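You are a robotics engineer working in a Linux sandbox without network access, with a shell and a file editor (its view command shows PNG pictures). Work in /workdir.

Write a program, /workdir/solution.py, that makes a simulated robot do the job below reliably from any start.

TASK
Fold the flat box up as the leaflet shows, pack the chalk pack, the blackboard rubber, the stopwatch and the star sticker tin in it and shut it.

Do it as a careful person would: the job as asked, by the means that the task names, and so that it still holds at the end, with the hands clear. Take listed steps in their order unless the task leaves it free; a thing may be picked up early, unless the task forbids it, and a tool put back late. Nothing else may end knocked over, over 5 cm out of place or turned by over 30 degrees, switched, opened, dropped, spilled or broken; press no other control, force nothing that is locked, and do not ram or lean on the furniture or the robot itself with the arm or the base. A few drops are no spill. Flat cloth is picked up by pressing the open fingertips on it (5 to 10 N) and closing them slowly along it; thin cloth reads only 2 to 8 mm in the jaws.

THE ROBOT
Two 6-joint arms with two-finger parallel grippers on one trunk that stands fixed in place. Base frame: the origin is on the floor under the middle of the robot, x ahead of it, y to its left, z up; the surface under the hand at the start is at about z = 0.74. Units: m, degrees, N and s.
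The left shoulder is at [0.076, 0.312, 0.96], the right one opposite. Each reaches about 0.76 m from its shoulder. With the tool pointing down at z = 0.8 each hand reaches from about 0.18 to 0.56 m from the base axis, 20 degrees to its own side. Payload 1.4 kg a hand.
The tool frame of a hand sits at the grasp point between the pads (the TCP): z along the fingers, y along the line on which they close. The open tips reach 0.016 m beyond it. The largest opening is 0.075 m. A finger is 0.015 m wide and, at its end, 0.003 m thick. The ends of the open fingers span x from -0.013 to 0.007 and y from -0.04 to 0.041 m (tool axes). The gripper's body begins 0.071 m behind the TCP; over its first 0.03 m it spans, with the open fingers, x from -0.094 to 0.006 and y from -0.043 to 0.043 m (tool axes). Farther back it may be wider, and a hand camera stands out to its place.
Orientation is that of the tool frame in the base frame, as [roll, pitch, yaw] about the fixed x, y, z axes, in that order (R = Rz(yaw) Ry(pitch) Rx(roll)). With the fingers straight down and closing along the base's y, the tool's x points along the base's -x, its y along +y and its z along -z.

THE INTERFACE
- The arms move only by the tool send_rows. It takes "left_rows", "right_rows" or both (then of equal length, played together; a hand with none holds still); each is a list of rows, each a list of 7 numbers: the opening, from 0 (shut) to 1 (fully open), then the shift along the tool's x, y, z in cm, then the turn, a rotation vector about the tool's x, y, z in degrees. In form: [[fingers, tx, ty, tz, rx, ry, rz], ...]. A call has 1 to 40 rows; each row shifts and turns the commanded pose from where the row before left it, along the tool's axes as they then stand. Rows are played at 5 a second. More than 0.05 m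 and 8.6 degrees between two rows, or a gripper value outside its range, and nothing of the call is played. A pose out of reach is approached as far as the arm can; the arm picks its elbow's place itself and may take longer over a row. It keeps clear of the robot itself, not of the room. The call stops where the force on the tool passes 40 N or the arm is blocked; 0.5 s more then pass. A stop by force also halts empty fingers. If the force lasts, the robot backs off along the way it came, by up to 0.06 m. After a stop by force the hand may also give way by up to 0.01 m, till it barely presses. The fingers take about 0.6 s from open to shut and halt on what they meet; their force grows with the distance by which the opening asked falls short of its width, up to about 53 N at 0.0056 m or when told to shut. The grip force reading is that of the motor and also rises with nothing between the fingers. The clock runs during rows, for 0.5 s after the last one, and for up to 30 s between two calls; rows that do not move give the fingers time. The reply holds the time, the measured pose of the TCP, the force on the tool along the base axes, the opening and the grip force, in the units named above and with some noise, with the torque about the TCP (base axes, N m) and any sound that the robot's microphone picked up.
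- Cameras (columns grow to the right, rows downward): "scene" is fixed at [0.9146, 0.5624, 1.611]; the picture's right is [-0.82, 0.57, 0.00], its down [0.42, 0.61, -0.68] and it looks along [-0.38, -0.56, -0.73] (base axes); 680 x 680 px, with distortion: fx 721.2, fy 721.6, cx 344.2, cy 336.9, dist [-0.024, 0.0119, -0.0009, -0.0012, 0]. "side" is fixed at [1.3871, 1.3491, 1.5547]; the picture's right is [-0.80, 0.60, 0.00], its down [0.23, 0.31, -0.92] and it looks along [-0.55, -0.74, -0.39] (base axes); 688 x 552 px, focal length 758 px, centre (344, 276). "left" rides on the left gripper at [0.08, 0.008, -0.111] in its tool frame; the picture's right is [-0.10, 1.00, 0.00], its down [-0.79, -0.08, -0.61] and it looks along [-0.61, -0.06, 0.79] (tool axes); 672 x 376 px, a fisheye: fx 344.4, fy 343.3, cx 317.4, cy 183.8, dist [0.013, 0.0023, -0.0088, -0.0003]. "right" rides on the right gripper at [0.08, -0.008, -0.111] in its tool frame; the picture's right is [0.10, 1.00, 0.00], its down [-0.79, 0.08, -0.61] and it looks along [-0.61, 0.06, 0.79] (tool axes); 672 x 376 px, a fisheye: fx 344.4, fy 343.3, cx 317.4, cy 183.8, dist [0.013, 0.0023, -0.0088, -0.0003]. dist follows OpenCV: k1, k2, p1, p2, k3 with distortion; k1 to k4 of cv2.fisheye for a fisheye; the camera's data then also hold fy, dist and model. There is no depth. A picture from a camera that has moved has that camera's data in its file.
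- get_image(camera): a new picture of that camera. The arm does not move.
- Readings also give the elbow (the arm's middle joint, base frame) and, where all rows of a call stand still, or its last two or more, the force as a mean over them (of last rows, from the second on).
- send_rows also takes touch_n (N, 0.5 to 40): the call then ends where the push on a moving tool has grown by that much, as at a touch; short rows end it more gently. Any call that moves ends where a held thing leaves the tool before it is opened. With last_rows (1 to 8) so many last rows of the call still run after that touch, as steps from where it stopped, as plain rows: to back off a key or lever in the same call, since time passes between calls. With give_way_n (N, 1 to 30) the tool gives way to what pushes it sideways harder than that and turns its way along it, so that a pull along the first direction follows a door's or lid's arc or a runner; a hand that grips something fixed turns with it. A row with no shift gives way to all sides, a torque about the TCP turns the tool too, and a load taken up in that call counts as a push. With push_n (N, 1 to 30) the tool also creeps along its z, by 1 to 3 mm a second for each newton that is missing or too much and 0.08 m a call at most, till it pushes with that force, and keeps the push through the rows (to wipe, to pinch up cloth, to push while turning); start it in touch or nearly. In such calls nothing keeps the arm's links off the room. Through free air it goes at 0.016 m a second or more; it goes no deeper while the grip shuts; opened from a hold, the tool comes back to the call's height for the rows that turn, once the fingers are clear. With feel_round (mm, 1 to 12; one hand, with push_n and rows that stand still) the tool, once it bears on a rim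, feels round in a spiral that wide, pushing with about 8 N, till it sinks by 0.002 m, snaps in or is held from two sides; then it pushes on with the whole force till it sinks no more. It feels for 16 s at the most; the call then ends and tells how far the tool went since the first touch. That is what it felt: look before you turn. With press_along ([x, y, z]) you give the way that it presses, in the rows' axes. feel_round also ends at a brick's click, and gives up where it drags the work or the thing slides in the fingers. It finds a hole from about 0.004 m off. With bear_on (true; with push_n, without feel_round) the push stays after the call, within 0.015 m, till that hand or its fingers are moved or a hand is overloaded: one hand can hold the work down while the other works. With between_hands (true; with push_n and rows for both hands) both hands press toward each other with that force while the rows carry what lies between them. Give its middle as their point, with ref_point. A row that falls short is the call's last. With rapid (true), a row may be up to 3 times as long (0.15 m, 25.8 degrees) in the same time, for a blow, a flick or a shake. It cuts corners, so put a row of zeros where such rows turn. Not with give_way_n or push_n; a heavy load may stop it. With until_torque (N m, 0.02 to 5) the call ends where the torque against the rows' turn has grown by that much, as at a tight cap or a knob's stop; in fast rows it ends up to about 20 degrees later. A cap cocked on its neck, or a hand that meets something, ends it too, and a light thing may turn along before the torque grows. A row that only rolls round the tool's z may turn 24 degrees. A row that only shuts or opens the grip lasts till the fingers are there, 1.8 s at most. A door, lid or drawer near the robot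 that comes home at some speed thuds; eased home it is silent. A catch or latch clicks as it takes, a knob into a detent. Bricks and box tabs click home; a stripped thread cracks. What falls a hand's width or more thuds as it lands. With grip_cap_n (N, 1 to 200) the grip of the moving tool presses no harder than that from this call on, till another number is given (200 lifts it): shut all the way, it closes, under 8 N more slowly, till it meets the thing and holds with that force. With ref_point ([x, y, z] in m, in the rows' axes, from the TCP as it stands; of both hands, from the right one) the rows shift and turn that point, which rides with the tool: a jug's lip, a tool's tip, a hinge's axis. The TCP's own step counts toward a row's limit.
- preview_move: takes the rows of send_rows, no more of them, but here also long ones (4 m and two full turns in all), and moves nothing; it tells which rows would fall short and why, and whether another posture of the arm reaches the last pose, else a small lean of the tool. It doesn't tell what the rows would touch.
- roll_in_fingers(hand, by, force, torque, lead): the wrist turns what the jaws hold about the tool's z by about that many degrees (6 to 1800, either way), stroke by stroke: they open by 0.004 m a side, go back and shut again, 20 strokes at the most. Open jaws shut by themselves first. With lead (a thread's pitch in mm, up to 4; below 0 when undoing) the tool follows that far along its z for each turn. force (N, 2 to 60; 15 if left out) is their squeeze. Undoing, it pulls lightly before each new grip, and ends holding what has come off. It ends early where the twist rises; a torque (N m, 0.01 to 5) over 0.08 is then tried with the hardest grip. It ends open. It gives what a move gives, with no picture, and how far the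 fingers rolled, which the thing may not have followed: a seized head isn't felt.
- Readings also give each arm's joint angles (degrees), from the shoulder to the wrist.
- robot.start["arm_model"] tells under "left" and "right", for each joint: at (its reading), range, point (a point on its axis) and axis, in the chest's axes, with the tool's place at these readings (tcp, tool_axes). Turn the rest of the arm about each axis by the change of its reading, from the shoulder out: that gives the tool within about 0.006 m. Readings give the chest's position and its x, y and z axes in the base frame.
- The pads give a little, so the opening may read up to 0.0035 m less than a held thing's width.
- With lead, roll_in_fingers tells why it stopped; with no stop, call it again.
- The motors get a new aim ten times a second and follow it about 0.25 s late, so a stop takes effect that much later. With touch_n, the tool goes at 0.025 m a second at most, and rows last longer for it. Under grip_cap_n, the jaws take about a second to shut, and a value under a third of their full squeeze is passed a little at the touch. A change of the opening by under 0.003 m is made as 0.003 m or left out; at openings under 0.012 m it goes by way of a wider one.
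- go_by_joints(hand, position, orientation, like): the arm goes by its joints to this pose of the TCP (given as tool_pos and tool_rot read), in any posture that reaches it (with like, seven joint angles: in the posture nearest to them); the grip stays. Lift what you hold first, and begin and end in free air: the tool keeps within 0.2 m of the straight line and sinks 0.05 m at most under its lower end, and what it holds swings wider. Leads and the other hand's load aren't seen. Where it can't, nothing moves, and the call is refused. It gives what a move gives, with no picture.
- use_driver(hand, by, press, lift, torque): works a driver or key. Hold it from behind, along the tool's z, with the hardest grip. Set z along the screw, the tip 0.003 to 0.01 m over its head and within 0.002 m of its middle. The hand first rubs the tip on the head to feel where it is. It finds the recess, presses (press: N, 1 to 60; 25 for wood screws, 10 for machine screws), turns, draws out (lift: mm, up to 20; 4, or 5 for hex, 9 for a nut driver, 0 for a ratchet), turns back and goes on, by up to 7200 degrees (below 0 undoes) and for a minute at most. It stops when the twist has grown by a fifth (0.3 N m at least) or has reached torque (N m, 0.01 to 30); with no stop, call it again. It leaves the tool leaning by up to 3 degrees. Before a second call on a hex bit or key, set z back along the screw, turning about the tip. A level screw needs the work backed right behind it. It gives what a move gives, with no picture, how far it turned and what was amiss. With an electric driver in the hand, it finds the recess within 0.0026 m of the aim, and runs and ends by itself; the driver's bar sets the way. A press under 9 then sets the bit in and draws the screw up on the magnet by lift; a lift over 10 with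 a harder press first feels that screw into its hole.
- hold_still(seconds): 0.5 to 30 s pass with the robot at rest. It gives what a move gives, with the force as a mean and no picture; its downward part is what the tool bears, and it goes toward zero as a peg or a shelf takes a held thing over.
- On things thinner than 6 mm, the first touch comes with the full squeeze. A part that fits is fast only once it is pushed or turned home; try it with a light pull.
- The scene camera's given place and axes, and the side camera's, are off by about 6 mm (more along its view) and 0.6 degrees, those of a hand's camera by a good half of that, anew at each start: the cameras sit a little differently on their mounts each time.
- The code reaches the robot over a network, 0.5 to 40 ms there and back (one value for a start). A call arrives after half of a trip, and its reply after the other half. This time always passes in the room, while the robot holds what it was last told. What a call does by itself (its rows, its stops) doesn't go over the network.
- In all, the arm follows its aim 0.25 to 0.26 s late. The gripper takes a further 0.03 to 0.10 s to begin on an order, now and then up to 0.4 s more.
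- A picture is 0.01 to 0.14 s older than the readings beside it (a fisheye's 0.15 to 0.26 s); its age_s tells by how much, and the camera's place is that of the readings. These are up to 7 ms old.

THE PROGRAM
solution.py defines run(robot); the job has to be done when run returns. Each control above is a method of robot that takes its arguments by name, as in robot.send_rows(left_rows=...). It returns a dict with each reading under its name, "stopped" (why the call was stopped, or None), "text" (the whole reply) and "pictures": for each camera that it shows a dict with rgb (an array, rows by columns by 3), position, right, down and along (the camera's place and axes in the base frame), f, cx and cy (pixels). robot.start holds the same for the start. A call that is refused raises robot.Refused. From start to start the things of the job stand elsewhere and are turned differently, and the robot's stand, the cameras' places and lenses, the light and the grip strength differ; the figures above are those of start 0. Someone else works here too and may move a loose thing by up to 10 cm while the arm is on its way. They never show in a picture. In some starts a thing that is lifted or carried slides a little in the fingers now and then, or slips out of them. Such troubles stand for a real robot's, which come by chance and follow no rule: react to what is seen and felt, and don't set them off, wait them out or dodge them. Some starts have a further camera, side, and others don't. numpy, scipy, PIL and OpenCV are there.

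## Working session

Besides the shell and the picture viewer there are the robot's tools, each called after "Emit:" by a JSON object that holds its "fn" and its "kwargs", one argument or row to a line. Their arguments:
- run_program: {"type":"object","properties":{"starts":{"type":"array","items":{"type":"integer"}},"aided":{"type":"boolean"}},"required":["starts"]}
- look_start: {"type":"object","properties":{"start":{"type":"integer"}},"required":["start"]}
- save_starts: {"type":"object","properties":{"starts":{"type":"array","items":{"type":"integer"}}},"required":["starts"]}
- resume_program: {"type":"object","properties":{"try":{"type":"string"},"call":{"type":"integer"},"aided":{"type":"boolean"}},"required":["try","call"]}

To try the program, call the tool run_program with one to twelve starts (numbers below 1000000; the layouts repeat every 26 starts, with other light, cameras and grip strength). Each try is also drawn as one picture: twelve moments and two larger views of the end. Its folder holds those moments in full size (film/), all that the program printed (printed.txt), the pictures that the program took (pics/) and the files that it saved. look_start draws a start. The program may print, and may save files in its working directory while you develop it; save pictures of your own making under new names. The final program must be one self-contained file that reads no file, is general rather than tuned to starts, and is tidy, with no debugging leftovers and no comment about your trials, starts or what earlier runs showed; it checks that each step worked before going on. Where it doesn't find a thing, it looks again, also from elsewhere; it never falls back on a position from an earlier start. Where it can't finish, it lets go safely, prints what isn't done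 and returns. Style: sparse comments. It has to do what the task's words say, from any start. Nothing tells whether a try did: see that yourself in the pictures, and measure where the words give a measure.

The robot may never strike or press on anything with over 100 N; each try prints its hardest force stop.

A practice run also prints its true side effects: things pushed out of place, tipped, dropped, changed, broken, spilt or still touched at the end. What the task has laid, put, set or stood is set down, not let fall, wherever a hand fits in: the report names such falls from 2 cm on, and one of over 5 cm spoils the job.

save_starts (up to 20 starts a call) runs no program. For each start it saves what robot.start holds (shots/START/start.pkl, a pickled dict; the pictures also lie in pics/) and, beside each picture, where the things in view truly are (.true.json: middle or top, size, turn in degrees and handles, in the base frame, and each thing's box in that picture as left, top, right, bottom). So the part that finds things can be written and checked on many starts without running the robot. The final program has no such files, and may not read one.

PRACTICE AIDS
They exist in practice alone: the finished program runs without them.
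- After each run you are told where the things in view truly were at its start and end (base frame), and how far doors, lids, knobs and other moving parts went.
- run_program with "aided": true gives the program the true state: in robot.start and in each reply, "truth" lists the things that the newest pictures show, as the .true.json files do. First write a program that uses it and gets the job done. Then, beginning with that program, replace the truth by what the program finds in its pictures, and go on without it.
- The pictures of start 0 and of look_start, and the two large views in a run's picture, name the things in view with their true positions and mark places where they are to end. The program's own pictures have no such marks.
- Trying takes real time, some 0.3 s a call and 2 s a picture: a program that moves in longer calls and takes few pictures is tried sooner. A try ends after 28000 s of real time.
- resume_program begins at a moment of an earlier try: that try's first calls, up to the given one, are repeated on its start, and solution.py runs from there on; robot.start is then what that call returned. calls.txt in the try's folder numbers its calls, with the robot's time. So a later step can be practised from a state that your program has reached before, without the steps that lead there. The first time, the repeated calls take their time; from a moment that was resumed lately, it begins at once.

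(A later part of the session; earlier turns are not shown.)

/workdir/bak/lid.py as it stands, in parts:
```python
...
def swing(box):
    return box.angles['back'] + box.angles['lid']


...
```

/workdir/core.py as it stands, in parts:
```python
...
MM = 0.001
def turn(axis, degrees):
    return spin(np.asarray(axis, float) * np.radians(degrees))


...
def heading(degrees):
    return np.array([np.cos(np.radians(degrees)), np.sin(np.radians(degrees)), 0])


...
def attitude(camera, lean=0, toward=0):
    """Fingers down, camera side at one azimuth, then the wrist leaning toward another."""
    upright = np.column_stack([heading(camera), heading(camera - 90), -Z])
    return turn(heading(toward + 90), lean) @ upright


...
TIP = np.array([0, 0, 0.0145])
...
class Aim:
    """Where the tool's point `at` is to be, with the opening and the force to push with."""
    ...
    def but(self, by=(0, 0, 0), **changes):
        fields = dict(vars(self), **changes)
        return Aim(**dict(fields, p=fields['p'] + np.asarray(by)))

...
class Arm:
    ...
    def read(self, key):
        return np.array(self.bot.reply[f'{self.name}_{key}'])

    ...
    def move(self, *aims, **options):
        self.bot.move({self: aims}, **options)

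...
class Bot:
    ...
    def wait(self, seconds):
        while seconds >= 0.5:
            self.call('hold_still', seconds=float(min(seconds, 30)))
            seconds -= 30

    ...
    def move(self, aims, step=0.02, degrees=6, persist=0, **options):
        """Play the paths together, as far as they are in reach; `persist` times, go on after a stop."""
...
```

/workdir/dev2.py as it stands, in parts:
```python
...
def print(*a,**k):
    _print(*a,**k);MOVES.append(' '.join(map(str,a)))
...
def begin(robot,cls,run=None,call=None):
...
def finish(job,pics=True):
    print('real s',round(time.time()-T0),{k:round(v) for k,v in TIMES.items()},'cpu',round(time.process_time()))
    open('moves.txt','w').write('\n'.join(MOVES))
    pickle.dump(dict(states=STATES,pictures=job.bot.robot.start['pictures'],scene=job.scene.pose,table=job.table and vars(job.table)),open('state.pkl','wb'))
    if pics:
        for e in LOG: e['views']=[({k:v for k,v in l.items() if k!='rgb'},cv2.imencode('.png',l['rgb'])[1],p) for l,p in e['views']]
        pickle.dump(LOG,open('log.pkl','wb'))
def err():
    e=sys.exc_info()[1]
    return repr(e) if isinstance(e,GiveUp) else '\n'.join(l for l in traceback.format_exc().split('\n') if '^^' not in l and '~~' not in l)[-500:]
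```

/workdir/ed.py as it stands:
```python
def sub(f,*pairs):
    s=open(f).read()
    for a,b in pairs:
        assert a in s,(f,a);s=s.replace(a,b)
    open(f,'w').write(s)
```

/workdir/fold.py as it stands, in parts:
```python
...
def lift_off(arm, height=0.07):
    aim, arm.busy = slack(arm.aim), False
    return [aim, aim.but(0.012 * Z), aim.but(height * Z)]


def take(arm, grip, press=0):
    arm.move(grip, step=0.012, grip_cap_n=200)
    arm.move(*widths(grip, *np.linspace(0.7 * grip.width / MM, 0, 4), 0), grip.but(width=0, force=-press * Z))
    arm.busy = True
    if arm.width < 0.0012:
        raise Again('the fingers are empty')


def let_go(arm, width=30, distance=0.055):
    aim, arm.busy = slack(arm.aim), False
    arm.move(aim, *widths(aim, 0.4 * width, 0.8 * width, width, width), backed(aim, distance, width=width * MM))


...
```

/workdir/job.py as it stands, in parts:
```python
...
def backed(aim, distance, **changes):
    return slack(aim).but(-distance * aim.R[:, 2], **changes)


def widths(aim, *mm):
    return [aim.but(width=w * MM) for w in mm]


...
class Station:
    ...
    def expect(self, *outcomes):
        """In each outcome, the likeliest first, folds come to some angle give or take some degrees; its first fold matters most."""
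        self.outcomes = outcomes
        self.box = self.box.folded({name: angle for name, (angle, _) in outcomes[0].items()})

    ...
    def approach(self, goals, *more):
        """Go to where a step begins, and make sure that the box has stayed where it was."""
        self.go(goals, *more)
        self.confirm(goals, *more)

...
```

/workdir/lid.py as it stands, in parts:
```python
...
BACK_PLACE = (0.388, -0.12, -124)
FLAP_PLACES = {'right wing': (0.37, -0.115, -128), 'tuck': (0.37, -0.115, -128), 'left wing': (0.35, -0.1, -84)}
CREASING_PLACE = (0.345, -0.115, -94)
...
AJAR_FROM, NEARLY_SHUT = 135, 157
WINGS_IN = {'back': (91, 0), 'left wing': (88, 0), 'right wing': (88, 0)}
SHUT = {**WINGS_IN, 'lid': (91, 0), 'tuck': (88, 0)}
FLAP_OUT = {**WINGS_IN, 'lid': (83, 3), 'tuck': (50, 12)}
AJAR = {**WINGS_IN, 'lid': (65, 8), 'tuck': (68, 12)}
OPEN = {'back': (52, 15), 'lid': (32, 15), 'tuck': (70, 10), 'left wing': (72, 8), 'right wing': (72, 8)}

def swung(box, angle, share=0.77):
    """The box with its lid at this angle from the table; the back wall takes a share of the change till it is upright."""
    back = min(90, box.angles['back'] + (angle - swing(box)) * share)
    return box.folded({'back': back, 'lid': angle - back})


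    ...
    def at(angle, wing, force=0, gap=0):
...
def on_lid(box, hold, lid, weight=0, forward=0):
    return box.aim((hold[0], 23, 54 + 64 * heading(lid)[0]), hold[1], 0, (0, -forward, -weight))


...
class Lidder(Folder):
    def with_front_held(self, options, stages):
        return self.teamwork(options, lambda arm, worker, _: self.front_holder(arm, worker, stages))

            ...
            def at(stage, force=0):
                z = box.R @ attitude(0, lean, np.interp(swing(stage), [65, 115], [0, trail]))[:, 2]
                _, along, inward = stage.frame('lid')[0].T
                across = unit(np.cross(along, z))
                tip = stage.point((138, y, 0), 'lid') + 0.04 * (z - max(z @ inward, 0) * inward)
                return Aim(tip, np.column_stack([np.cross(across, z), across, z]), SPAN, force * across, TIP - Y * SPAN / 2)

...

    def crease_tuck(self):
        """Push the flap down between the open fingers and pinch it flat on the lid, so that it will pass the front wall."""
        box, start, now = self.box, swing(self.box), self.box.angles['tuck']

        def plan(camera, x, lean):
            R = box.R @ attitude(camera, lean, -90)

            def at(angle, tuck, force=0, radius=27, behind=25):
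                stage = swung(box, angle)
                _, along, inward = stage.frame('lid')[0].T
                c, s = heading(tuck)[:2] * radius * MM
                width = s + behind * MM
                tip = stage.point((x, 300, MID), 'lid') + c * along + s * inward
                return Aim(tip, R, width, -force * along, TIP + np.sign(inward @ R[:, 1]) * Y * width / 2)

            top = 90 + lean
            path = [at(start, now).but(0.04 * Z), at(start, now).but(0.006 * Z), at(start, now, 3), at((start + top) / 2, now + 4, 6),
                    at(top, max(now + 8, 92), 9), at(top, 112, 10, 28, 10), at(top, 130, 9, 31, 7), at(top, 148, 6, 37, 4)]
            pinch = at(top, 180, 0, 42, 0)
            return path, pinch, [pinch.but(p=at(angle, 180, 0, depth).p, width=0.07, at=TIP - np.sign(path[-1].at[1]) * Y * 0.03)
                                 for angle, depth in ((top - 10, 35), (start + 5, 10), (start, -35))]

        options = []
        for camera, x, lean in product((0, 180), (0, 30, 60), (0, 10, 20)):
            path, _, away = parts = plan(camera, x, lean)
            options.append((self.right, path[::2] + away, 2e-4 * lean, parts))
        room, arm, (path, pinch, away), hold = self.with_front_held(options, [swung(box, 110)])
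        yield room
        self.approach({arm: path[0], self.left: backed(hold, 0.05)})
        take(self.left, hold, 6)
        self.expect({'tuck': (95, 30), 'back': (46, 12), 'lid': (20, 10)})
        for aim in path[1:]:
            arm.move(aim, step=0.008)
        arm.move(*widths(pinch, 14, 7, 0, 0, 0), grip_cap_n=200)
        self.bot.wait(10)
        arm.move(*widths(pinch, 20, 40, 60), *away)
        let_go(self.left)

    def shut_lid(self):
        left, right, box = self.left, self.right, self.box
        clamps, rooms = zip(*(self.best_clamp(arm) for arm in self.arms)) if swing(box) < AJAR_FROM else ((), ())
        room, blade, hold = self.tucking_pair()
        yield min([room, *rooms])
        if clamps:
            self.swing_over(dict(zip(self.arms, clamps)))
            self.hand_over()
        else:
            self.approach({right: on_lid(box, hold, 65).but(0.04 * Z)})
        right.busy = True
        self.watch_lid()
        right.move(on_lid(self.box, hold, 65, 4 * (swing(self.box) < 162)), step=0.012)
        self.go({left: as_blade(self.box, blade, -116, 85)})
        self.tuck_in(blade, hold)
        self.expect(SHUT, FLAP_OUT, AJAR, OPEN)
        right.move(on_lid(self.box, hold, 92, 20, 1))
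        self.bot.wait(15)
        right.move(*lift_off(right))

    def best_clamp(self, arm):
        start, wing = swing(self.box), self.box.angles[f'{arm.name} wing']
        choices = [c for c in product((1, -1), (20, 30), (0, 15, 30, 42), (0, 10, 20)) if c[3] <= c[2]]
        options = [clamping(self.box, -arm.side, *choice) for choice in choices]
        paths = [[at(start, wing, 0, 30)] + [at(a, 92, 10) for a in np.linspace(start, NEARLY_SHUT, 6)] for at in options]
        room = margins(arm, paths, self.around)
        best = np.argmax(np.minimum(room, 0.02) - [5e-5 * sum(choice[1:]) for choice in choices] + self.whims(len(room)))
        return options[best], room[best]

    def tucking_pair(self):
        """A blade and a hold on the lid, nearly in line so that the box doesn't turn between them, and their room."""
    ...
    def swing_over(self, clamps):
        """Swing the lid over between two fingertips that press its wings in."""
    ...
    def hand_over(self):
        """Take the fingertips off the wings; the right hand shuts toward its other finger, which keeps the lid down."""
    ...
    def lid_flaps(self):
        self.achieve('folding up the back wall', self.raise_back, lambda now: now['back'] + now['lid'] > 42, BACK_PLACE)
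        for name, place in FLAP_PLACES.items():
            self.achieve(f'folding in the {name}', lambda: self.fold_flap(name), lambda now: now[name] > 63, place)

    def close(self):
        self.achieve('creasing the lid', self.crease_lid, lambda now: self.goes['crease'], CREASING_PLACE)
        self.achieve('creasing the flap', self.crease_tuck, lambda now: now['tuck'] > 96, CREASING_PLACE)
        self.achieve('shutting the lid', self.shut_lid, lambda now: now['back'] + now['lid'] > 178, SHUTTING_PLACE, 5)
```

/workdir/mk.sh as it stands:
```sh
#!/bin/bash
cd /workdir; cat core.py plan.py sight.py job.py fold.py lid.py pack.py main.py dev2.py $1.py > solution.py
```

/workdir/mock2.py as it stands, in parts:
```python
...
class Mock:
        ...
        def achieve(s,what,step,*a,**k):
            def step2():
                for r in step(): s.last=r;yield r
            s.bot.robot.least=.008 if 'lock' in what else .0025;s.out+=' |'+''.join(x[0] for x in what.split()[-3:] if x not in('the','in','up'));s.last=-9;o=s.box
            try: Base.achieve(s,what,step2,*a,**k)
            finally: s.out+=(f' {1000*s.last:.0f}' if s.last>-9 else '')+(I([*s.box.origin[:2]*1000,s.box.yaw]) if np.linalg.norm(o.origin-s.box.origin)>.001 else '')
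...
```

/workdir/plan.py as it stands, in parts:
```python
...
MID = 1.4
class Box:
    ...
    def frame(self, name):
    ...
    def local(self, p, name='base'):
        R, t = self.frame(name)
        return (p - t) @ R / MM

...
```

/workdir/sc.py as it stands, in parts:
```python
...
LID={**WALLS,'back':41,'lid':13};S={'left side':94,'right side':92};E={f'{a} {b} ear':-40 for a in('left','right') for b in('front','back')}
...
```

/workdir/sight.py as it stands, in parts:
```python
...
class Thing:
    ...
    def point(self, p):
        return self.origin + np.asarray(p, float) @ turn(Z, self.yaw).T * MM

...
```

Emit:
{"fn": "resume_program", "kwargs": {
  "try": "074_start14",
  "call": 949,
  "aided": true
}}

```text
start 14: the program ran to its end; ended at 1411 s after 72 calls; force stops 0; side effects: none; picture: runs/078_start14/film.png
truly, at the start (base frame, m): flat box middle [0.364, -0.112, 0.741], turned -132.0 degrees; chalk pack middle [0.488, 0.113, 0.754], turned 51.0 degrees; flat box inside top [0.366, -0.113, 0.743], turned -132.0 degrees; blackboard rubber middle [0.558, 0.051, 0.754], turned 44.0 degrees; stopwatch middle [0.563, 0.197, 0.753], turned 58.0 degrees; star sticker tin middle [0.633, 0.132, 0.753], turned 33.0 degrees; flat box front wall middle [0.282, -0.038, 0.741], turned to -0.0 degrees (shut 90.0, open 0.0); flat box right side middle [0.28, -0.206, 0.741], turned to 0.0 degrees (shut 90.0, open 0.0); flat box wall top middle [0.261, -0.019, 0.741], turned to -0.0 degrees (shut 90.0, open 0.0); flat box left front ear middle [0.365, 0.057, 0.741], turned to -0.0 degrees (shut 90.0, open 0.0); flat box right front ear middle [0.196, -0.131, 0.741], turned to -0.0 degrees (shut 90.0, open 0.0); flat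 box inner wall middle [0.241, -0.001, 0.741], turned to -0.0 degrees (shut 90.0, open 0.0); flat box back wall middle [0.447, -0.187, 0.741], turned to -0.0 degrees (shut 90.0, open 0.0); flat box left side middle [0.449, -0.018, 0.741], turned to 0.0 degrees (shut 90.0, open 0.0); flat box right back ear middle [0.362, -0.28, 0.741], turned to 0.0 degrees (shut 90.0, open 0.0); desk things tray middle [0.558, 0.119, 0.746], turned 48.0 degrees
truly, at the end (base frame, m): flat box middle [0.363, -0.126, 0.741], turned -89.0 degrees; chalk pack middle [0.336, -0.085, 0.753], turned -89.0 degrees; flat box inside top [0.364, -0.125, 0.743], turned -89.0 degrees; blackboard rubber middle [0.397, -0.103, 0.753], turned 91.0 degrees; stopwatch middle [0.336, -0.173, 0.752], turned -8.0 degrees; star sticker tin middle [0.399, -0.18, 0.752], turned -4.0 degrees; flat box lid flap middle [0.59, -0.121, 0.914], turned to 55.1 degrees (shut 90.0, open 0.0); flat box left side middle [0.361, -0.024, 0.766], turned to 90.3 degrees (shut 90.0, open 0.0); flat box wall top middle [0.279, -0.127, 0.791], turned to 83.4 degrees (shut 90.0, open 0.0); flat box lid middle [0.542, -0.122, 0.832], turned to 14.4 degrees (shut 90.0, open 0.0); flat box inner wall middle [0.283, -0.127, 0.767], turned to 95.7 degrees (shut 90.0, open 0.0); flat box front wall middle [0.276, -0.127, 0.766], turned to 89.4 degrees (shut 90.0, open 0.0); flat box right lid wing middle [0.532, -0.224, 0.846], turned to 76.0 degrees (shut 90.0, open 0.0); flat box left lid wing middle [0.529, -0.019, 0.846], turned to 69.5 degrees (shut 90.0, open 0.0); flat box left back ear middle [0.444, -0.05, 0.766], turned to 90.4 degrees (shut 90.0, open 0.0); flat box back wall middle [0.469, -0.124, 0.756], turned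 to 35.3 degrees (shut 90.0, open 0.0)
truly, parts that move: flat box front wall turns from 90 (shut) to 0 (open) degrees: -0 at the start, -0 to 90 on the way, 89.4 at the end; flat box right side turns from 90 (shut) to 0 (open) degrees: 0 at the start, 0 to 90.4 on the way, 90.4 at the end; flat box wall top turns from 90 (shut) to 0 (open) degrees: -0 at the start, -0 to 83.7 on the way, 83.4 at the end; flat box left front ear turns from 90 (shut) to 0 (open) degrees: -0 at the start, -0 to 89.6 on the way, 89.6 at the end; flat box right front ear turns from 90 (shut) to 0 (open) degrees: -0 at the start, -0 to -0 on the way, -0 at the end; flat box inner wall turns from 90 (shut) to 0 (open) degrees: -0 at the start, -0 to 97.2 on the way, 95.7 at the end; flat box back wall turns from 90 (shut) to 0 (open) degrees: -0 at the start, -0 to 41.9 on the way, 35.3 at the end; flat box left side turns from 90 (shut) to 0 (open) degrees: 0 at the start, 0 to 90.3 on the way, 90.3 at the end
l (-52,-84,23) F(-4,-1,3) w36
  . #959 d(4,4)-0 lid=20 |l (-52,-83,22) F(-1,0,10) w9
  . #961 d(4,4)-0 tk=68 Lw=70 |l (-51,-84,22) F(-2,-1,8) w9 |r (28,168,214) F(-1,10,3) w50
  . #963 d(4,4)-0 tk=68 Lw=70 |l (-51,-84,22) F(-1,-2,10) w9 |r (31,159,198) F(-2,8,3) w50
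  . #965 d(4,4)-0 lid=24 tk=74 Lw=70 |l (-51,-84,22) F(-2,-1,10) w9 |r (33,81,201) F(-1,8,3) w50
  . #967 d(4,4)-0 lid=33 Lw=70 |l (-51,-84,22) F(-2,-1,8) w9 |r (33,18,184) F(-1,3,3) w53
  . #969 d(4,4)-0 lid=36 tk=112 Lw=70 |l (-51,-84,22) F(-1,-1,8) w9 |r (33,22,177) F(0,3,5) w36
  . #971 d(4,4)-0 lid=38 tk=121 Lw=70 |l (-51,-84,22) F(-2,-1,8) w9 |r (34,26,169) F(0,-1,5) w30
  . #973 d(4,4)-0 tk=69 |l (-51,-84,22) F(-2,-1,9) w9 |r (37,23,153) F(-2,-1,2) w24
  . #975 d(5,4)-0 tk=69 |l (-51,-84,22) F(-2,0,9) w9 |r (31,50,163) F(2,-5,0) w0
  . #976 d(5,4)-0 tk=69 |l (-51,-84,22) F(-3,-1,9) w9
  . #978 d(5,4)-0 tk=61 Lw=70 |l (-51,-84,22) F(-2,0,8) w9 |r (28,202,219) F(1,-8,-2) w70
  . #980 d(5,4)-0 tk=61 Lw=70 |l (-89,-84,62) F(4,3,-3) w30
  look v3 s0.81 #985 t1368 d(5,2)-0 Ls=94/90 B=42/39 lid=14/17 tk=65/61
  . #987 d(5,2)-0 lid=17 tk=61 Lw=70 |l (-97,-83,70) F(-2,-3,2) w36
  . #989 d(5,2)-0 lid=17 tk=61 Lw=70 |r (29,219,255) F(1,-10,-5) w49
  . #993 d(5,2)-0 lid=17 tk=61 |l (-53,-83,23) F(-3,-1,2) w36
  . #995 d(6,5)-1 lid=17 tk=61 Lw=70 |l (-52,-82,22) F(-3,1,10) w9
  . #997 d(6,5)-1 tk=65 Lw=70 |l (-52,-83,22) F(-5,-1,10) w9 |r (29,202,199) F(-1,7,2) w49
  . #999 d(6,5)-1 tk=65 Lw=70 |l (-52,-83,22) F(-3,0,9) w9 |r (31,192,185) F(-3,9,3) w49
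  . #1001 d(6,5)-1 tk=73 Lw=70 |l (-52,-83,22) F(-3,1,10) w9 |r (33,96,201) F(-2,7,2) w49
  . #1003 d(6,5)-1 lid=32 tk=99 Lw=70 |l (-51,-83,22) F(-3,-1,9) w9 |r (32,16,183) F(-1,5,2) w52
  . #1005 d(6,5)-1 lid=36 tk=114 Lw=70 |l (-51,-83,22) F(-3,-1,9) w9 |r (32,22,176) F(-1,3,4) w36
  . #1007 d(6,5)-1 tk=70 |l (-51,-83,22) F(-3,-1,10) w9 |r (35,20,160) F(-1,-1,2) w30
  . #1009 d(6,5)-1 tk=70 |l (-51,-83,22) F(-3,0,10) w9 |r (37,25,153) F(-1,-1,3) w24
  . #1011 d(6,5)-1 B=42 tk=70 |l (-51,-83,22) F(-4,0,9) w9 |r (30,51,164) F(0,-5,-1) w0
  . #1012 d(6,5)-1 B=42 tk=70 |l (-51,-83,22) F(-5,-2,9) w9
  . #1014 d(6,6)-1 lid=14 tk=50 Lw=70 |l (-51,-82,22) F(-4,-1,7) w9 |r (30,227,193) F(2,-10,-3) w70
  . #1016 d(7,6)-1 B=35 lid=14 tk=55 Lw=70 |l (-88,-82,61) F(4,3,-3) w30
  look v3 s0.78 #1021 t1411 d(7,2)-0 Ls=95/90 B=39/35 lid=10/14 tk=60/55
GiveUp('creasing the flap')
real s 165 {'preview_move': 5, 'send_rows': 98, 'hold_still': 50, 'get_image': 7} cpu 6
```

```bash
cd /workdir && cat > /tmp/e.py <<'EOF'
from ed import sub
sub('lid.py',("def at(angle, tuck, force=0, radius=27, behind=25):","def at(angle, tuck, radius, behind=30):"),
("return Aim(tip, R, width, -force * along, TIP +","return Aim(tip, R, width, at=TIP +"),
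("""            path = [at(start, now).but(0.04 * Z), at(start, now).but(0.006 * Z), at(start, now, 3), at((start + top) / 2, now + 4, 6),
                    at(top, max(now + 8, 92), 9), at(top, 112, 10, 28, 10), at(top, 130, 9, 31, 7), at(top, 148, 6, 37, 4)]
            pinch = at(top, 180, 0, 42, 0)
            return path, pinch, [pinch.but(p=at(angle, 180, 0, depth).p,""","""            path = [at(start, now, 15).but(0.04 * Z), at(start, now, 15), at(start + 2, now + 20, 16), at((start + top) / 2, 100, 17),
                    at(top, 108, 18), at(top, 128, 23, 16), at(top, 140, 30, 7), at(top, 154, 40, 4)]
            pinch = at(top, 180, 44, 0)
            return path, pinch, [pinch.but(p=at(angle, 180, depth).p,"""))
EOF
python /tmp/e.py
cat > x5.py <<'EOF'
def run(robot):
    global VERBOSE
    job=begin(robot,Packer,'074_start14',949);VERBOSE=True
    try:
        job.achieve('creasing the flap', job.crease_tuck, lambda now: now['tuck'] > 96, CREASING_PLACE, 1)
    except Exception: print(err())
    finally: finish(job)
EOF
./mk.sh x5; python mock2.py "state(j,'074_start14',949);j.achieve('creasing the flap', j.crease_tuck, lambda now: now['tuck'] > 90, CREASING_PLACE, 2)" 14
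```

```text
14: |cf 20 [36c 1e 1s]
```

Emit:
{"fn": "resume_program", "kwargs": {
  "try": "074_start14",
  "call": 949,
  "aided": true
}}

```text
start 14: the program ran to its end; ended at 1409 s after 51 calls; force stops 0; side effects: none; picture: runs/079_start14/film.png
truly, at the start (base frame, m): flat box middle [0.364, -0.112, 0.741], turned -132.0 degrees; chalk pack middle [0.488, 0.113, 0.754], turned 51.0 degrees; flat box inside top [0.366, -0.113, 0.743], turned -132.0 degrees; blackboard rubber middle [0.558, 0.051, 0.754], turned 44.0 degrees; stopwatch middle [0.563, 0.197, 0.753], turned 58.0 degrees; star sticker tin middle [0.633, 0.132, 0.753], turned 33.0 degrees; flat box front wall middle [0.282, -0.038, 0.741], turned to -0.0 degrees (shut 90.0, open 0.0); flat box right side middle [0.28, -0.206, 0.741], turned to 0.0 degrees (shut 90.0, open 0.0); flat box wall top middle [0.261, -0.019, 0.741], turned to -0.0 degrees (shut 90.0, open 0.0); flat box left front ear middle [0.365, 0.057, 0.741], turned to -0.0 degrees (shut 90.0, open 0.0); flat box right front ear middle [0.196, -0.131, 0.741], turned to -0.0 degrees (shut 90.0, open 0.0); flat box inner wall middle [0.241, -0.001, 0.741], turned to -0.0 degrees (shut 90.0, open 0.0); flat box back wall middle [0.447, -0.187, 0.741], turned to -0.0 degrees (shut 90.0, open 0.0); flat box left side middle [0.449, -0.018, 0.741], turned to 0.0 degrees (shut 90.0, open 0.0); flat box right back ear middle [0.362, -0.28, 0.741], turned to 0.0 degrees (shut 90.0, open 0.0); desk things tray middle [0.558, 0.119, 0.746], turned 48.0 degrees
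truly, at the end (base frame, m): flat box middle [0.358, -0.125, 0.741], turned -88.0 degrees; chalk pack middle [0.332, -0.084, 0.753], turned -89.0 degrees; flat box inside top [0.36, -0.125, 0.743], turned -88.0 degrees; blackboard rubber middle [0.393, -0.102, 0.753], turned 92.0 degrees; stopwatch middle [0.333, -0.172, 0.752], turned -7.0 degrees; star sticker tin middle [0.396, -0.179, 0.752], turned -4.0 degrees; flat box lid flap middle [0.512, -0.12, 0.94], turned to 72.8 degrees (shut 90.0, open 0.0); flat box left lid wing middle [0.487, -0.017, 0.859], turned to 69.5 degrees (shut 90.0, open 0.0); flat box lid middle [0.506, -0.12, 0.851], turned to 34.1 degrees (shut 90.0, open 0.0); flat box left back ear middle [0.439, -0.048, 0.766], turned to 90.4 degrees (shut 90.0, open 0.0); flat box right lid wing middle [0.492, -0.222, 0.859], turned to 75.3 degrees (shut 90.0, open 0.0); flat box back wall middle [0.464, -0.121, 0.757], turned to 39.5 degrees (shut 90.0, open 0.0); flat box left side middle [0.355, -0.023, 0.766], turned to 90.3 degrees (shut 90.0, open 0.0); flat box right back ear middle [0.444, -0.196, 0.766], turned to 90.0 degrees (shut 90.0, open 0.0); flat box wall top middle [0.275, -0.127, 0.791], turned to 83.2 degrees (shut 90.0, open 0.0); flat box inner wall middle [0.279, -0.127, 0.767], turned to 95.9 degrees (shut 90.0, open 0.0)
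truly, parts that move: flat box front wall turns from 90 (shut) to 0 (open) degrees: -0 at the start, -0 to 90 on the way, 89.5 at the end; flat box right side turns from 90 (shut) to 0 (open) degrees: 0 at the start, 0 to 90.4 on the way, 90.4 at the end; flat box wall top turns from 90 (shut) to 0 (open) degrees: -0 at the start, -0 to 83.5 on the way, 83.2 at the end; flat box left front ear turns from 90 (shut) to 0 (open) degrees: -0 at the start, -0 to 89.6 on the way, 89.6 at the end; flat box right front ear turns from 90 (shut) to 0 (open) degrees: -0 at the start, -0 to -0 on the way, -0 at the end; flat box inner wall turns from 90 (shut) to 0 (open) degrees: -0 at the start, -0 to 97.1 on the way, 95.9 at the end; flat box back wall turns from 90 (shut) to 0 (open) degrees: -0 at the start, -0 to 45.5 on the way, 39.5 at the end; flat box left side turns from 90 (shut) to 0 (open) degrees: 0 at the start, 0 to 90.3 on the way, 90.3 at the end
creasing the flap at (355,-120,272)
  . #951 d(4,1)-0 lid=20 Lw=70 |l (-98,-85,68) F(-2,-3,1) w36
  . #953 d(4,1)-0 B=46 Lw=70 |r (307,-28,205) F(0,4,0) w0
  . #955 d(4,1)-0 B=46 lid=20 |r (61,193,259) F(4,-12,-6) w44
  . #959 d(4,1)-0 lid=20 |l (-52,-84,24) F(-3,-1,2) w36
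  . #961 d(4,3)-0 lid=20 |l (-52,-84,22) F(-1,0,10) w9
  . #963 d(4,3)-0 tk=71 |l (-52,-85,22) F(-3,-1,9) w9 |r (60,180,202) F(-2,7,3) w44
  . #965 d(4,3)-0 tk=76 |l (-52,-85,22) F(-3,-1,10) w9 |r (60,173,202) F(-2,7,3) w47
  . #967 d(4,3)-0 lid=28 tk=83 |l (-52,-84,22) F(-3,-1,10) w9 |r (60,103,213) F(-1,6,3) w47
  . #969 d(4,3)-0 lid=36 tk=89 Lw=70 |l (-52,-84,22) F(-2,0,9) w9 |r (60,27,198) F(-1,3,3) w47
  . #971 d(4,3)-0 lid=38 tk=99 Lw=70 |l (-52,-84,22) F(-3,0,9) w9 |r (60,28,193) F(-2,4,4) w34
  . #973 d(4,3)-0 lid=43 tk=107 Lw=70 |l (-52,-84,22) F(-3,0,9) w9 |r (60,32,187) F(0,1,5) w26
  . #975 d(4,3)-0 lid=67 tk=110 |l (-52,-84,22) F(-3,0,10) w9 |r (62,37,173) F(0,-1,5) w21
  . #977 d(4,3)-0 lid=77 tk=142 |l (-52,-84,22) F(-2,-1,10) w9 |r (62,56,171) F(1,-4,2) w8
  . #978 d(4,3)-0 lid=77 tk=142 |l (-52,-84,22) F(-2,-1,10) w9
  . #980 d(5,3)-0 lid=34 tk=73 |l (-52,-84,22) F(-4,0,9) w9 |r (59,201,218) F(2,-7,-3) w70
  . #982 d(5,3)-0 lid=34 tk=73 Lw=70 |l (-90,-82,62) F(5,3,-3) w30
  . #989 d(4,2)+0 B=40 lid=34 tk=73 Lw=70 |l (-394,19,204) F(0,4,0) w30
  . #991 d(4,2)-0 B=40 lid=34 tk=73 Lw=70 |r (151,2,204) F(0,5,1) w70
  . #994 d(4,1)+0 B=40 lid=34 tk=73 Lw=70 |r (-41,67,193) F(4,-5,-2) w70
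  . #998 d(4,1)+0 B=40 lid=34 tk=73 Lw=70 |l (-227,63,183) F(-2,-1,1) w30
  look v5 s0.79 #1000 t1409 d(4,2)+0 B=42/40 lid=32/34 tk=74/73 Lw=73/70
GiveUp('creasing the flap')
real s 147 {'preview_move': 11, 'send_rows': 85, 'hold_still': 29, 'get_image': 9} cpu 14
```

```bash
cd /workdir && cat > /tmp/e.py <<'EOF'
from ed import sub
sub('lid.py',("""            path = [at(start, now, 15).but(0.04 * Z), at(start, now, 15), at(start + 2, now + 20, 16), at((start + top) / 2, 100, 17),
                    at(top, 108, 18), at(top, 128, 23, 16), at(top, 140, 30, 7), at(top, 154, 40, 4)]
            pinch = at(top, 180, 44, 0)
""","""            path = [at(start, now, 25).but(0.03 * Z), at(start, now, 25), at(start + 1, now + 14, 25), at((start + top) / 2, 96, 26),
                    at(top, 108, 28), at(top, 128, 35, 14), at(top, 142, 43, 5), at(top, 160, 54, 4)]
            pinch = at(top, 180, 54, 0)
"""),
("((top - 10, 35), (start + 5, 10), (start, -35))","((top - 10, 45), (82, 20), (82, -20))"),
("path[::2] + away, 2e-4 * lean","path[::2] + away, 4e-4 * lean"),
("self.bot.wait(10)\n        arm.move(*widths(pinch, 20","self.bot.wait(15)\n        arm.move(*widths(pinch, 20"))
EOF
python /tmp/e.py
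./mk.sh x5; python mock2.py "state(j,'074_start14',949);j.achieve('creasing the flap', j.crease_tuck, lambda now: now['tuck'] > 90, CREASING_PLACE, 2)" 14
```

```text
14: |cf 20 [36c 1e 1s]
```

Emit:
{"fn": "resume_program", "kwargs": {
  "try": "074_start14",
  "call": 949,
  "aided": true
}}

```text
start 14: the program ran to its end; ended at 1381 s after 38 calls; force stops 0; side effects: none; picture: runs/080_start14/film.png
truly, at the start (base frame, m): flat box middle [0.364, -0.112, 0.741], turned -132.0 degrees; chalk pack middle [0.488, 0.113, 0.754], turned 51.0 degrees; flat box inside top [0.366, -0.113, 0.743], turned -132.0 degrees; blackboard rubber middle [0.558, 0.051, 0.754], turned 44.0 degrees; stopwatch middle [0.563, 0.197, 0.753], turned 58.0 degrees; star sticker tin middle [0.633, 0.132, 0.753], turned 33.0 degrees; flat box front wall middle [0.282, -0.038, 0.741], turned to -0.0 degrees (shut 90.0, open 0.0); flat box right side middle [0.28, -0.206, 0.741], turned to 0.0 degrees (shut 90.0, open 0.0); flat box wall top middle [0.261, -0.019, 0.741], turned to -0.0 degrees (shut 90.0, open 0.0); flat box left front ear middle [0.365, 0.057, 0.741], turned to -0.0 degrees (shut 90.0, open 0.0); flat box right front ear middle [0.196, -0.131, 0.741], turned to -0.0 degrees (shut 90.0, open 0.0); flat box inner wall middle [0.241, -0.001, 0.741], turned to -0.0 degrees (shut 90.0, open 0.0); flat box back wall middle [0.447, -0.187, 0.741], turned to -0.0 degrees (shut 90.0, open 0.0); flat box left side middle [0.449, -0.018, 0.741], turned to 0.0 degrees (shut 90.0, open 0.0); flat box right back ear middle [0.362, -0.28, 0.741], turned to 0.0 degrees (shut 90.0, open 0.0); desk things tray middle [0.558, 0.119, 0.746], turned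 48.0 degrees
truly, at the end (base frame, m): flat box middle [0.358, -0.125, 0.741], turned -88.0 degrees; chalk pack middle [0.332, -0.084, 0.753], turned -89.0 degrees; flat box inside top [0.36, -0.125, 0.743], turned -88.0 degrees; blackboard rubber middle [0.393, -0.102, 0.753], turned 92.0 degrees; stopwatch middle [0.333, -0.172, 0.752], turned -7.0 degrees; star sticker tin middle [0.396, -0.179, 0.752], turned -4.0 degrees; flat box lid flap middle [0.455, -0.122, 0.937], turned to 103.8 degrees (shut 90.0, open 0.0); flat box left side middle [0.356, -0.023, 0.766], turned to 90.3 degrees (shut 90.0, open 0.0); flat box wall top middle [0.275, -0.127, 0.791], turned to 83.2 degrees (shut 90.0, open 0.0); flat box inner wall middle [0.279, -0.127, 0.767], turned to 95.9 degrees (shut 90.0, open 0.0); flat box front wall middle [0.272, -0.127, 0.766], turned to 89.5 degrees (shut 90.0, open 0.0); flat box right lid wing middle [0.46, -0.223, 0.863], turned to 76.1 degrees (shut 90.0, open 0.0); flat box lid middle [0.476, -0.121, 0.86], turned to 41.4 degrees (shut 90.0, open 0.0); flat box left back ear middle [0.439, -0.048, 0.766], turned to 90.4 degrees (shut 90.0, open 0.0); flat box left lid wing middle [0.455, -0.018, 0.863], turned to 69.5 degrees (shut 90.0, open 0.0); flat box right back ear middle [0.444, -0.196, 0.766], turned to 90.0 degrees (shut 90.0, open 0.0)
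truly, parts that move: flat box front wall turns from 90 (shut) to 0 (open) degrees: -0 at the start, -0 to 90 on the way, 89.5 at the end; flat box right side turns from 90 (shut) to 0 (open) degrees: 0 at the start, 0 to 90.4 on the way, 90.4 at the end; flat box wall top turns from 90 (shut) to 0 (open) degrees: -0 at the start, -0 to 83.5 on the way, 83.2 at the end; flat box left front ear turns from 90 (shut) to 0 (open) degrees: -0 at the start, -0 to 89.6 on the way, 89.6 at the end; flat box right front ear turns from 90 (shut) to 0 (open) degrees: -0 at the start, -0 to -0 on the way, -0 at the end; flat box inner wall turns from 90 (shut) to 0 (open) degrees: -0 at the start, -0 to 97.1 on the way, 95.9 at the end; flat box back wall turns from 90 (shut) to 0 (open) degrees: -0 at the start, -0 to 45.5 on the way, 45.5 at the end; flat box left side turns from 90 (shut) to 0 (open) degrees: 0 at the start, 0 to 90.3 on the way, 90.3 at the end
creasing the flap at (355,-120,272)
  . #951 d(4,1)-0 lid=20 Lw=70 |l (-98,-85,68) F(-2,-3,1) w36
  . #953 d(4,1)-0 B=46 Lw=70 |r (307,-28,205) F(0,4,0) w0
  . #955 d(4,1)-0 B=46 lid=20 |r (61,191,258) F(4,-11,-6) w54
  . #959 d(4,1)-0 lid=20 |l (-53,-84,23) F(-3,-1,2) w36
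  . #961 d(4,3)-0 lid=20 |l (-53,-84,22) F(-2,0,7) w9
  . #963 d(4,3)-0 tk=75 |l (-53,-84,22) F(-2,-1,9) w9 |r (59,172,208) F(-1,7,3) w54
  . #965 d(4,3)-0 tk=79 |l (-53,-84,22) F(-3,-2,10) w9 |r (60,167,206) F(-4,10,4) w54
  . #967 d(5,3)-0 lid=28 tk=87 |l (-53,-84,22) F(-3,-1,10) w9 |r (59,91,213) F(-1,6,3) w57
  . #969 d(5,3)-0 lid=36 Lw=70 |l (-52,-84,22) F(-2,0,8) w9 |r (60,17,191) F(-2,5,5) w57
  . #971 d(5,3)-0 lid=38 tk=112 Lw=70 |l (-52,-84,22) F(-3,0,9) w9 |r (60,22,180) F(-2,3,4) w42
  . #973 d(5,3)-0 lid=46 tk=120 Lw=70 |l (-52,-84,22) F(-3,-2,9) w9 |r (60,27,173) F(-1,0,6) w32
  . #975 d(5,3)-0 lid=65 tk=135 |l (-52,-84,22) F(-3,-1,9) w9 |r (61,43,161) F(0,-1,6) w22
  . #977 d(5,3)-0 lid=72 tk=172 |l (-52,-84,22) F(-3,-1,10) w9 |r (61,61,163) F(2,-4,2) w5
  . #978 d(5,3)-0 lid=72 tk=172 |l (-52,-84,22) F(-2,-1,9) w9
  . #980 d(5,3)-0 lid=41 tk=104 |l (-52,-84,22) F(-3,-1,10) w9 |r (59,135,227) F(2,-5,-3) w70
  . #982 d(5,3)-0 lid=41 tk=104 Lw=70 |l (-90,-83,63) F(3,1,-2) w30
  look v3 s0.73 #987 t1381 d(5,1)+0 B=49/46? lid=42/41 tk=101/104
real s 102 {'preview_move': 2, 'send_rows': 51, 'hold_still': 41, 'get_image': 4} cpu 3
```

```bash
cd /workdir; cat sc.py; cat plan.py | sed -n 1,120p
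```

```text
import sys;keys=sys.argv[1:];sys.argv=['','']
from mock2 import *
LID={**WALLS,'back':41,'lid':13};S={'left side':94,'right side':92};E={f'{a} {b} ear':-40 for a in('left','right') for b in('front','back')}
F={'left front ear':82,'right front ear':82};B={'left back ear':90,'right back ear':90}
ST={'lift':({},lambda j:j.lift_blank()),'rs':({'left side':21,'right side':47},lambda j:j.fold_side('right side')),'ls':({'left side':21,'right side':92},lambda j:j.fold_side('left side')),
'rf':({**S,**E},lambda j:j.fold_ear('right front ear',140)),'lf':({**S,**E,'right front ear':82},lambda j:j.fold_ear('left front ear',140)),
'rf2':({**S,**E,'right front ear':55},lambda j:j.fold_ear('right front ear',140)),'lf2':({**S,**E,'right front ear':82,'left front ear':55},lambda j:j.fold_ear('left front ear',140)),
'rb':({**S,**E,**F},lambda j:j.fold_ear('right back ear',153)),'lb':({**S,**E,**F,'right back ear':90},lambda j:j.fold_ear('left back ear',153)),
'sf':({**S,**F,**B},lambda j:j.start_front()),'ff':({**S,**F,**B,'front':21},lambda j:j.fold_front()),
'back':(WALLS,lambda j:j.raise_back()),'rw':(LID,lambda j:j.fold_flap('right wing')),'tk':({**LID,'right wing':76},lambda j:j.fold_flap('tuck')),'lw':({**LID,'tuck':72,'right wing':76},lambda j:j.fold_flap('left wing')),
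'cr':({**LID,'left wing':72,'right wing':76,'tuck':72},lambda j:j.crease_lid()),'sh':({**LID,'back':46,'lid':20,'left wing':72,'right wing':76,'tuck':72},lambda j:j.shut_lid())}
def f(k):
    j=make(6);j.tray=TRAY.at((.9,.9,.74),0);j.table.inset[:]=1;j.table.clearance[:]=1;out=k+'\n';a,st=ST[k]
    for yaw in((-70,-85,-100,-115,-130) if k in'lw cr sh'.split() else (-120,-132,-144,-156)):
        out+=f'{yaw:5}'
        for x in((.32,.36,.40) if k in'lw cr sh'.split() else (.35,.39,.43)):
            out+=' |'
            for y in(-.08,-.12,-.16,-.2):
                j.box=Box([x,y,.74],yaw).folded(a);out+=f'{1000*next(st(j)):4.0f}'
        out+='\n'
    return out
with Pool(2) as p: print(*p.map(f,keys),sep='')


# ---------------------------------------------------------------- the box

TABLE = 0.74


def _panels():
    panels = {
        'base': (None, None, 0, (-101.5, 101.5, -86.5, 86.5)),
        'front': ('base', -Y, 86.5, (-101.5, 101.5, -135.6, -86.5)),
        'top': ('front', -Y, 135.6, (-98.5, 98.5, -142.4, -135.6)),
        'inner': ('top', -Y, 142.4, (-98.5, 98.5, -190.5, -142.4)),
        'back': ('base', Y, 86.5, (-101.5, 101.5, 86.5, 136.1)),
        'lid': ('back', Y, 136.1, (-97.5, 97.5, 136.1, 298.5)),
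        'tuck': ('lid', Y, 298.5, (-92, 92, 298.5, 338.5)),
    }
    for s, side in ((-1, 'left'), (1, 'right')):
        def span(a, b):
            return tuple(sorted((s * a, s * b)))
        panels[f'{side} side'] = ('base', s * X, 101.5, span(101.5, 150.8) + (-83.2, 83.2))
        panels[f'{side} front ear'] = (f'{side} side', -Y, 83.2, span(104.5, 150) + (-142, -83.2))
        panels[f'{side} back ear'] = (f'{side} side', Y, 83.2, span(104.5, 150) + (83.2, 138))
        panels[f'{side} wing'] = ('lid', s * X, 97.5, span(97.5, 137.8) + (150, 285))
    return panels


PANELS = _panels()  # parent, way out from the crease, the crease's distance, extent in the flat blank (mm)
MID = 1.4


class Box:
    """The blank's pose and its folds. Points are given in mm as they lie in the flat blank.

    The front wall's narrow top is taken to be folded as far as the inner wall.
    """

    def __init__(self, origin, yaw, angles=None):
        self.origin, self.yaw = np.array(origin, float), yaw
        self.angles = dict(angles or dict.fromkeys(PANELS, 0.0))
        self.R = turn(Z, yaw)
        self.frames = {'base': (self.R, self.origin)}

    def at(self, origin, yaw):
        return Box(origin, yaw, self.angles)

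    def folded(self, angles):
        return Box(self.origin, self.yaw, {**self.angles, **angles})

    def resting_on(self, name):
        """The box tipped over so that this panel lies where it lay in the flat blank."""
        R, t = self.frame(name)
        box = self.folded({})
        box.frames['base'] = self.R @ R.T @ self.R, self.origin + self.R @ R.T @ (self.origin - t)
        return box

    def frame(self, name):
        if name not in self.frames:
            parent, out, distance, _ = PANELS[name]
            R, t = self.frame(parent)
            crease = (out * distance + MID * Z) * MM
            fold = turn(np.cross(out, Z), self.angles['inner' if name == 'top' else name])
            self.frames[name] = R @ fold, t + R @ (crease - fold @ crease)
        return self.frames[name]

    def point(self, p, name='base'):
        R, t = self.frame(name)
        return t + np.asarray(p, float) @ R.T * MM

    def local(self, p, name='base'):
        R, t = self.frame(name)
        return (p - t) @ R / MM

    def aim(self, p, R, width=0, force=(0, 0, 0), name='base', at=TIP):
        axes = self.frame(name)[0]
        return Aim(self.point(p, name), axes @ R, width * MM, axes @ np.asarray(force, float), at)

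    def distance(self, points, skip=()):
        nearest = np.full(points.shape[:-1], 1e3)
        for name, (_, _, _, (x0, x1, y0, y1)) in PANELS.items():
            if name not in skip and self.frame(name)[0][2, 2] < 0.99:
                p = self.local(points, name)
                nearest = np.minimum(nearest, np.linalg.norm(p - np.clip(p, [x0, y0, 0], [x1, y1, 3]), axis=-1))
        return nearest * MM


# ---------------------------------------------------------------- room to move

FINGER_BALLS = np.array([[0, 2, 9, 5], [-14, 3, -3, 5], [0, 3, -5, 6], [-27, 5, -16, 7], [-6, 6, -20, 11], [-43, 8, -30, 10],
                         [-12, 12, -40, 14], [-38, 12, -46, 14], [-60, 11, -45, 12], [-76, 11, -58, 16],
                         [-90, 18, -59, 8], [-2, 19, -54, 9]]) * MM
HAND_BALLS = np.array([[-72, 22, -78, 25], [-72, -22, -78, 25], [-18, 22, -78, 25], [-18, -22, -78, 25], [-92, 31, -72, 10],
                       [-92, -31, -72, 10], [-44, 0, -120, 33], [88, 0, -121, 18], [40, 0, -117, 12], [-44, 0, -166, 37]]) * MM
LINK_BALLS = {3: np.array([[83, 7, 63, 44], [53, 2, 60, 45], [7, -3, 3, 57], [80, -18, 77, 25]]) * MM,
              2: np.array([[-7, -7, -5, 62], [42, -42, 42, 51], [140, -7, 22, 36], [224, 1, 11, 54]]) * MM,
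              1: np.array([[83, -15, -6, 58]]) * MM}
RADII = np.concatenate([FINGER_BALLS, FINGER_BALLS, HAND_BALLS, *LINK_BALLS.values()])[:, 3]
FINGERS, BEHIND_FINGERS, HAND = slice(0, 24), slice(24, None), slice(0, 34)
ABOVE_PADS = [*range(5, 12), *range(17, 34)]


def arm_balls(side, q, width):
    p, R, joints, axes = forward(side, q)
    finger = FINGER_BALLS[:, :3] + width[..., None, None] / 2 * Y
    hand = np.concatenate([finger, finger * [1, -1, 1], HAND_BALLS[:, :3] + 0 * p[..., None, :]], -2)
    balls, across = [p[..., None, :] + hand @ np.swapaxes(R, -1, -2)], axes[..., 1, :]
    for j, link in LINK_BALLS.items():
        along = unit(joints[..., j + 1, :] - joints[..., j, :])
        balls.append(joints[..., [j], :] + link[:, :3] @ np.stack([along, side * across, np.cross(along, across)], -2))
    return np.concatenate(balls, -2)


class Sweep:
    """An arm at many aims, as balls. The robot guards itself by the commanded pose, so that one is kept too."""

    def __init__(self, arm, aims):
        p, tcp, R, width, force = (np.array([getattr(aim, name) for aim in aims])
                                   for name in ('p', 'tcp', 'R', 'width', 'force'))
        q, margin = inverse(arm.side, tcp, R)
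        commanded = arm.motor_joints(q) + push_torques(arm.side, q, p, force) / STIFFNESS
```

```bash
cd /workdir && cat > /tmp/e.py <<'EOF'
from ed import sub
import re
s=open('lid.py').read()
a=s.index('    def crease_tuck');b=s.index('    def shut_lid')
new='''    def crease_tuck(self):
        """Push the flap down between the open fingers and pinch it flat on the lid, so that it will pass the front wall."""
        box, start, now = self.box, swing(self.box), self.box.angles['tuck']

        def plan(camera, x, top, slant):
            R = box.R @ turn(X, top - 90) @ attitude(camera, slant, 180)

            def at(angle, tuck, radius, behind=25):
                stage = swung(box, angle)
                _, along, inward = stage.frame('lid')[0].T
                c, s = heading(tuck)[:2] * radius * MM
                width = s + behind * MM
                tip = stage.point((x, 300, MID), 'lid') + c * along + s * inward
                return Aim(tip, R, width, at=TIP + np.sign(inward @ R[:, 1]) * Y * width / 2)

            down = [backed(at(start, now, 25), 0.03), at(start, now, 25), at(start + 1, now + 14, 25),
                    at(top, max(now + 20, 108), 27), at(top, 128, 34, 12), at(top, 142, 41, 5), at(top, 158, 48, 4)]
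            pinch = at(top, 180, 48, 0)
            away = [at(angle, 180, depth).but(width=0.07, at=TIP - np.sign(down[0].at[1]) * Y * 0.03)
                    for angle, depth in ((top - 8, 40), (start + 4, 20), (start + 4, -20))]
            return down, pinch, away

        options = []
        for camera, x, top, slant in product((0, 180), (-40, 0, 40), (62, 70, 78), (-15, 0, 15, 30)):
            down, pinch, away = parts = plan(camera, x, top, slant)
            options.append((self.right, down[::2] + away, 5e-4 * (top - 62) + 1e-4 * abs(slant), parts))
        room, arm, (down, pinch, away), hold = self.with_front_held(options, [swung(box, 85)])
        yield room
        self.approach({arm: down[0], self.left: backed(hold, 0.05)})
        take(self.left, hold, 6)
        self.expect({'tuck': (95, 30), 'back': (41, 12), 'lid': (18, 12)})
        for aim in down[1:]:
            arm.move(aim, step=0.008)
        arm.move(*widths(pinch, 14, 7, 0, 0, 0), grip_cap_n=200)
        self.bot.wait(15)
        arm.move(*widths(pinch, 20, 40, 60), *away)
        let_go(self.left)

'''
open('lid.py','w').write(s[:a]+new+s[b:])
sub('sc.py',("'cr':(","'ct':({**LID,'right wing':76,'tuck':72},lambda j:j.crease_tuck()),'cr':("),("else (-120,-132,-144,-156)","else (-120,-132,-144,-156,-168)"))
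EOF
python /tmp/e.py; sed -i "s/for x in((.32,.36,.40) if k in'lw cr sh'.split()/for x in((.32,.36,.40) if k in'lw cr sh ct'.split()/; s/for y in(-.08,-.12,-.16,-.2)/for y in(-.04,-.08,-.12,-.16)/" sc.py
cat > /tmp/p.py <<'EOF'
import sys
src=open('/workdir/sc.py').read().replace("out+=f'{1000*next(st(j)):4.0f}'","c=[];j.note=lambda *w:c.append(w);r=next(st(j));b=max(c,key=lambda w:min(w[1],w[2])-w[3]);out+=f'{1000*r:4.0f}/{1000*b[3]:<2.0f}'")
exec(src)
EOF
cp /tmp/p.py sc2.py; export OMP_NUM_THREADS=1 OPENBLAS_NUM_THREADS=1; python sc2.py ct tk
```

```text
ct
 -120 | -20/6  -16/6   -1/10  -5/10 | -27/10 -15/10 -21/10 -42/10 | -89/10 -98/10-116/10-143/10
 -132 |  15/10  11/10   5/10  -2/10 |  -9/10 -14/10 -13/6   -8/10 | -39/6  -27/6  -24/10 -17/10
 -144 |  20/6   20/10  20/10  18/10 |  20/10  20/10  14/10   6/10 |   8/10   3/10  -6/10 -22/6 
 -156 |  20/2   20/2   20/6   17/6  |  20/2   17/2   20/6   20/10 |  16/2   19/6   20/10  18/10
 -168 |  20/2   20/2   20/2   19/2  |  20/2   20/2   20/2   17/2  |  20/2   20/2   20/2   20/6 
tk
 -120 |  20/8   20/8    6/15   1/46 |  20/8  -45/7   -5/44  -6/45 | -55/44 -33/44 -32/45 -99/45
 -132 |  20/4   20/4   18/15  19/15 |  18/4   20/8   20/8   20/15 |  20/8   20/8   20/8  -62/7 
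 -144 |  19/1   13/4    8/4    5/4  |  20/4   20/4   20/4   20/15 |  20/1   20/1   17/4   20/8 
 -156 |  20/1   20/1   16/1    6/1  |  20/1   20/1   15/1   12/4  |  20/1   20/1   20/4   20/4 
 -168 |  20/1   20/1   12/1    6/1  |  20/1   20/1   20/1   20/1  |  20/1   20/1   20/1   20/1 
```

```bash
cd /workdir && export OMP_NUM_THREADS=1 OPENBLAS_NUM_THREADS=1; python sc2.py rw back
```

```text
rw
 -120 |  20/7   20/4    7/1  -21/0  |  20/7   18/4    4/1  -28/0  |  20/8   20/7    1/4  -56/0 
 -132 |  20/7   20/7   20/4   19/3  |  20/8   20/7   20/4   20/3  |  13/8   20/8   20/7   20/7 
 -144 |  15/7   20/7   17/3   20/3  |  13/7   20/7   20/7   20/4  |  -2/7   11/8   20/8   20/7 
 -156 |  20/22  20/22  20/22  -2/0  |   4/7   13/7   19/7   20/7  |   4/7   10/7   16/7   20/7 
 -168 | -43/0    3/22  -6/0   20/22 |  -0/22  12/22  20/22  20/22 |  14/22  19/22  20/22  13/7 
back
 -120 |  20/3    3/2    8/2   -2/0  |  20/3   20/2   14/2   15/3  |  20/2   20/2   19/0   20/0 
 -132 |  -6/3   -1/3    5/3   -4/2  |  10/3   15/3   12/3    8/2  |  20/3   20/3   17/3   20/2 
 -144 | -20/3  -19/8  -18/3   -7/3  |  -5/8   -6/8   -6/3    4/3  |  10/8   10/8    8/3   17/3 
 -156 | -21/3  -22/3  -32/3  -30/3  |  -5/3  -15/3  -25/3  -17/8  |   7/3   -5/3   -7/8   -4/8 
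 -168 | -55/3  -43/3  -28/3  -30/3  | -40/3  -31/3  -18/3  -25/3  | -24/3  -16/3   -6/3  -16/3 
```

```bash
cd /workdir && cat > /tmp/e.py <<'EOF'
from ed import sub
s=open('lid.py').read()
a=s.index('    def shut_lid');b=s.index('    def best_clamp')
s=s[:a]+'''    def shut_lid(self):
        right = self.right
        if swing(self.box) < AJAR_FROM:
            clamps, rooms = zip(*(self.best_clamp(arm) for arm in self.arms))
            yield min(rooms)
            self.swing_over(dict(zip(self.arms, clamps)))
            self.hand_over()
            hold = self.box.local(right.aim.p)[0], self.box.R.T @ right.aim.R
        else:
            room, blade, hold = self.tucking_pair()
            yield room
            self.approach({right: on_lid(self.box, hold, 65).but(0.04 * Z)})
        self.expect(SHUT, FLAP_OUT, AJAR, OPEN)
        for lid, weight in ((68, 6), (74, 8), (80, 11), (86, 15), (92, 20)):
            right.move(on_lid(self.box, hold, lid, weight), step=0.004)
        self.bot.wait(15)
        right.move(*lift_off(right))

'''+s[b:]
open('lid.py','w').write(s)
sub('lid.py',("'tuck': (0.37, -0.115, -128)","'tuck': (0.365, -0.1, -154)"),
("        self.achieve('creasing the flap', self.crease_tuck, lambda now: now['tuck'] > 96, CREASING_PLACE)\n",""),
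("lambda now: now[name] > 63, place)\n","lambda now: now[name] > 63, place)\n            if name == 'tuck':\n                self.achieve('creasing the flap', self.crease_tuck, lambda now: now['tuck'] > 96, place)\n"),
("SHUT = {**WINGS_IN, 'lid': (91, 0), 'tuck': (88, 0)}","SHUT = {**WINGS_IN, 'lid': (91, 0), 'tuck': (100, 0)}"),
("'lid': (65, 8), 'tuck': (68, 12)}","'lid': (70, 8), 'tuck': (98, 12)}"),
("'lid': (32, 15), 'tuck': (70, 10)","'lid': (32, 15), 'tuck': (100, 10)"))
EOF
python /tmp/e.py
cat > x5.py <<'EOF'
def run(robot):
    global VERBOSE
    job=begin(robot,Packer,'074_start14',949)
    try:
        job.achieve('creasing the flap', job.crease_tuck, lambda now: now['tuck'] > 96, FLAP_PLACES['tuck'], 2)
        job.close()
    except Exception: print(err())
    finally: finish(job)
EOF
./mk.sh x5; export OMP_NUM_THREADS=1 OPENBLAS_NUM_THREADS=1; python mock2.py "state(j,'074_start14',949);j.achieve('creasing the flap', j.crease_tuck, lambda now: now['tuck'] > 90, FLAP_PLACES['tuck'], 2);j.close()" 14
```

```text
14: |cfc 20(365,-100,206) |cl |slc 23(362,-104,257) [85c 6e 2s]
```

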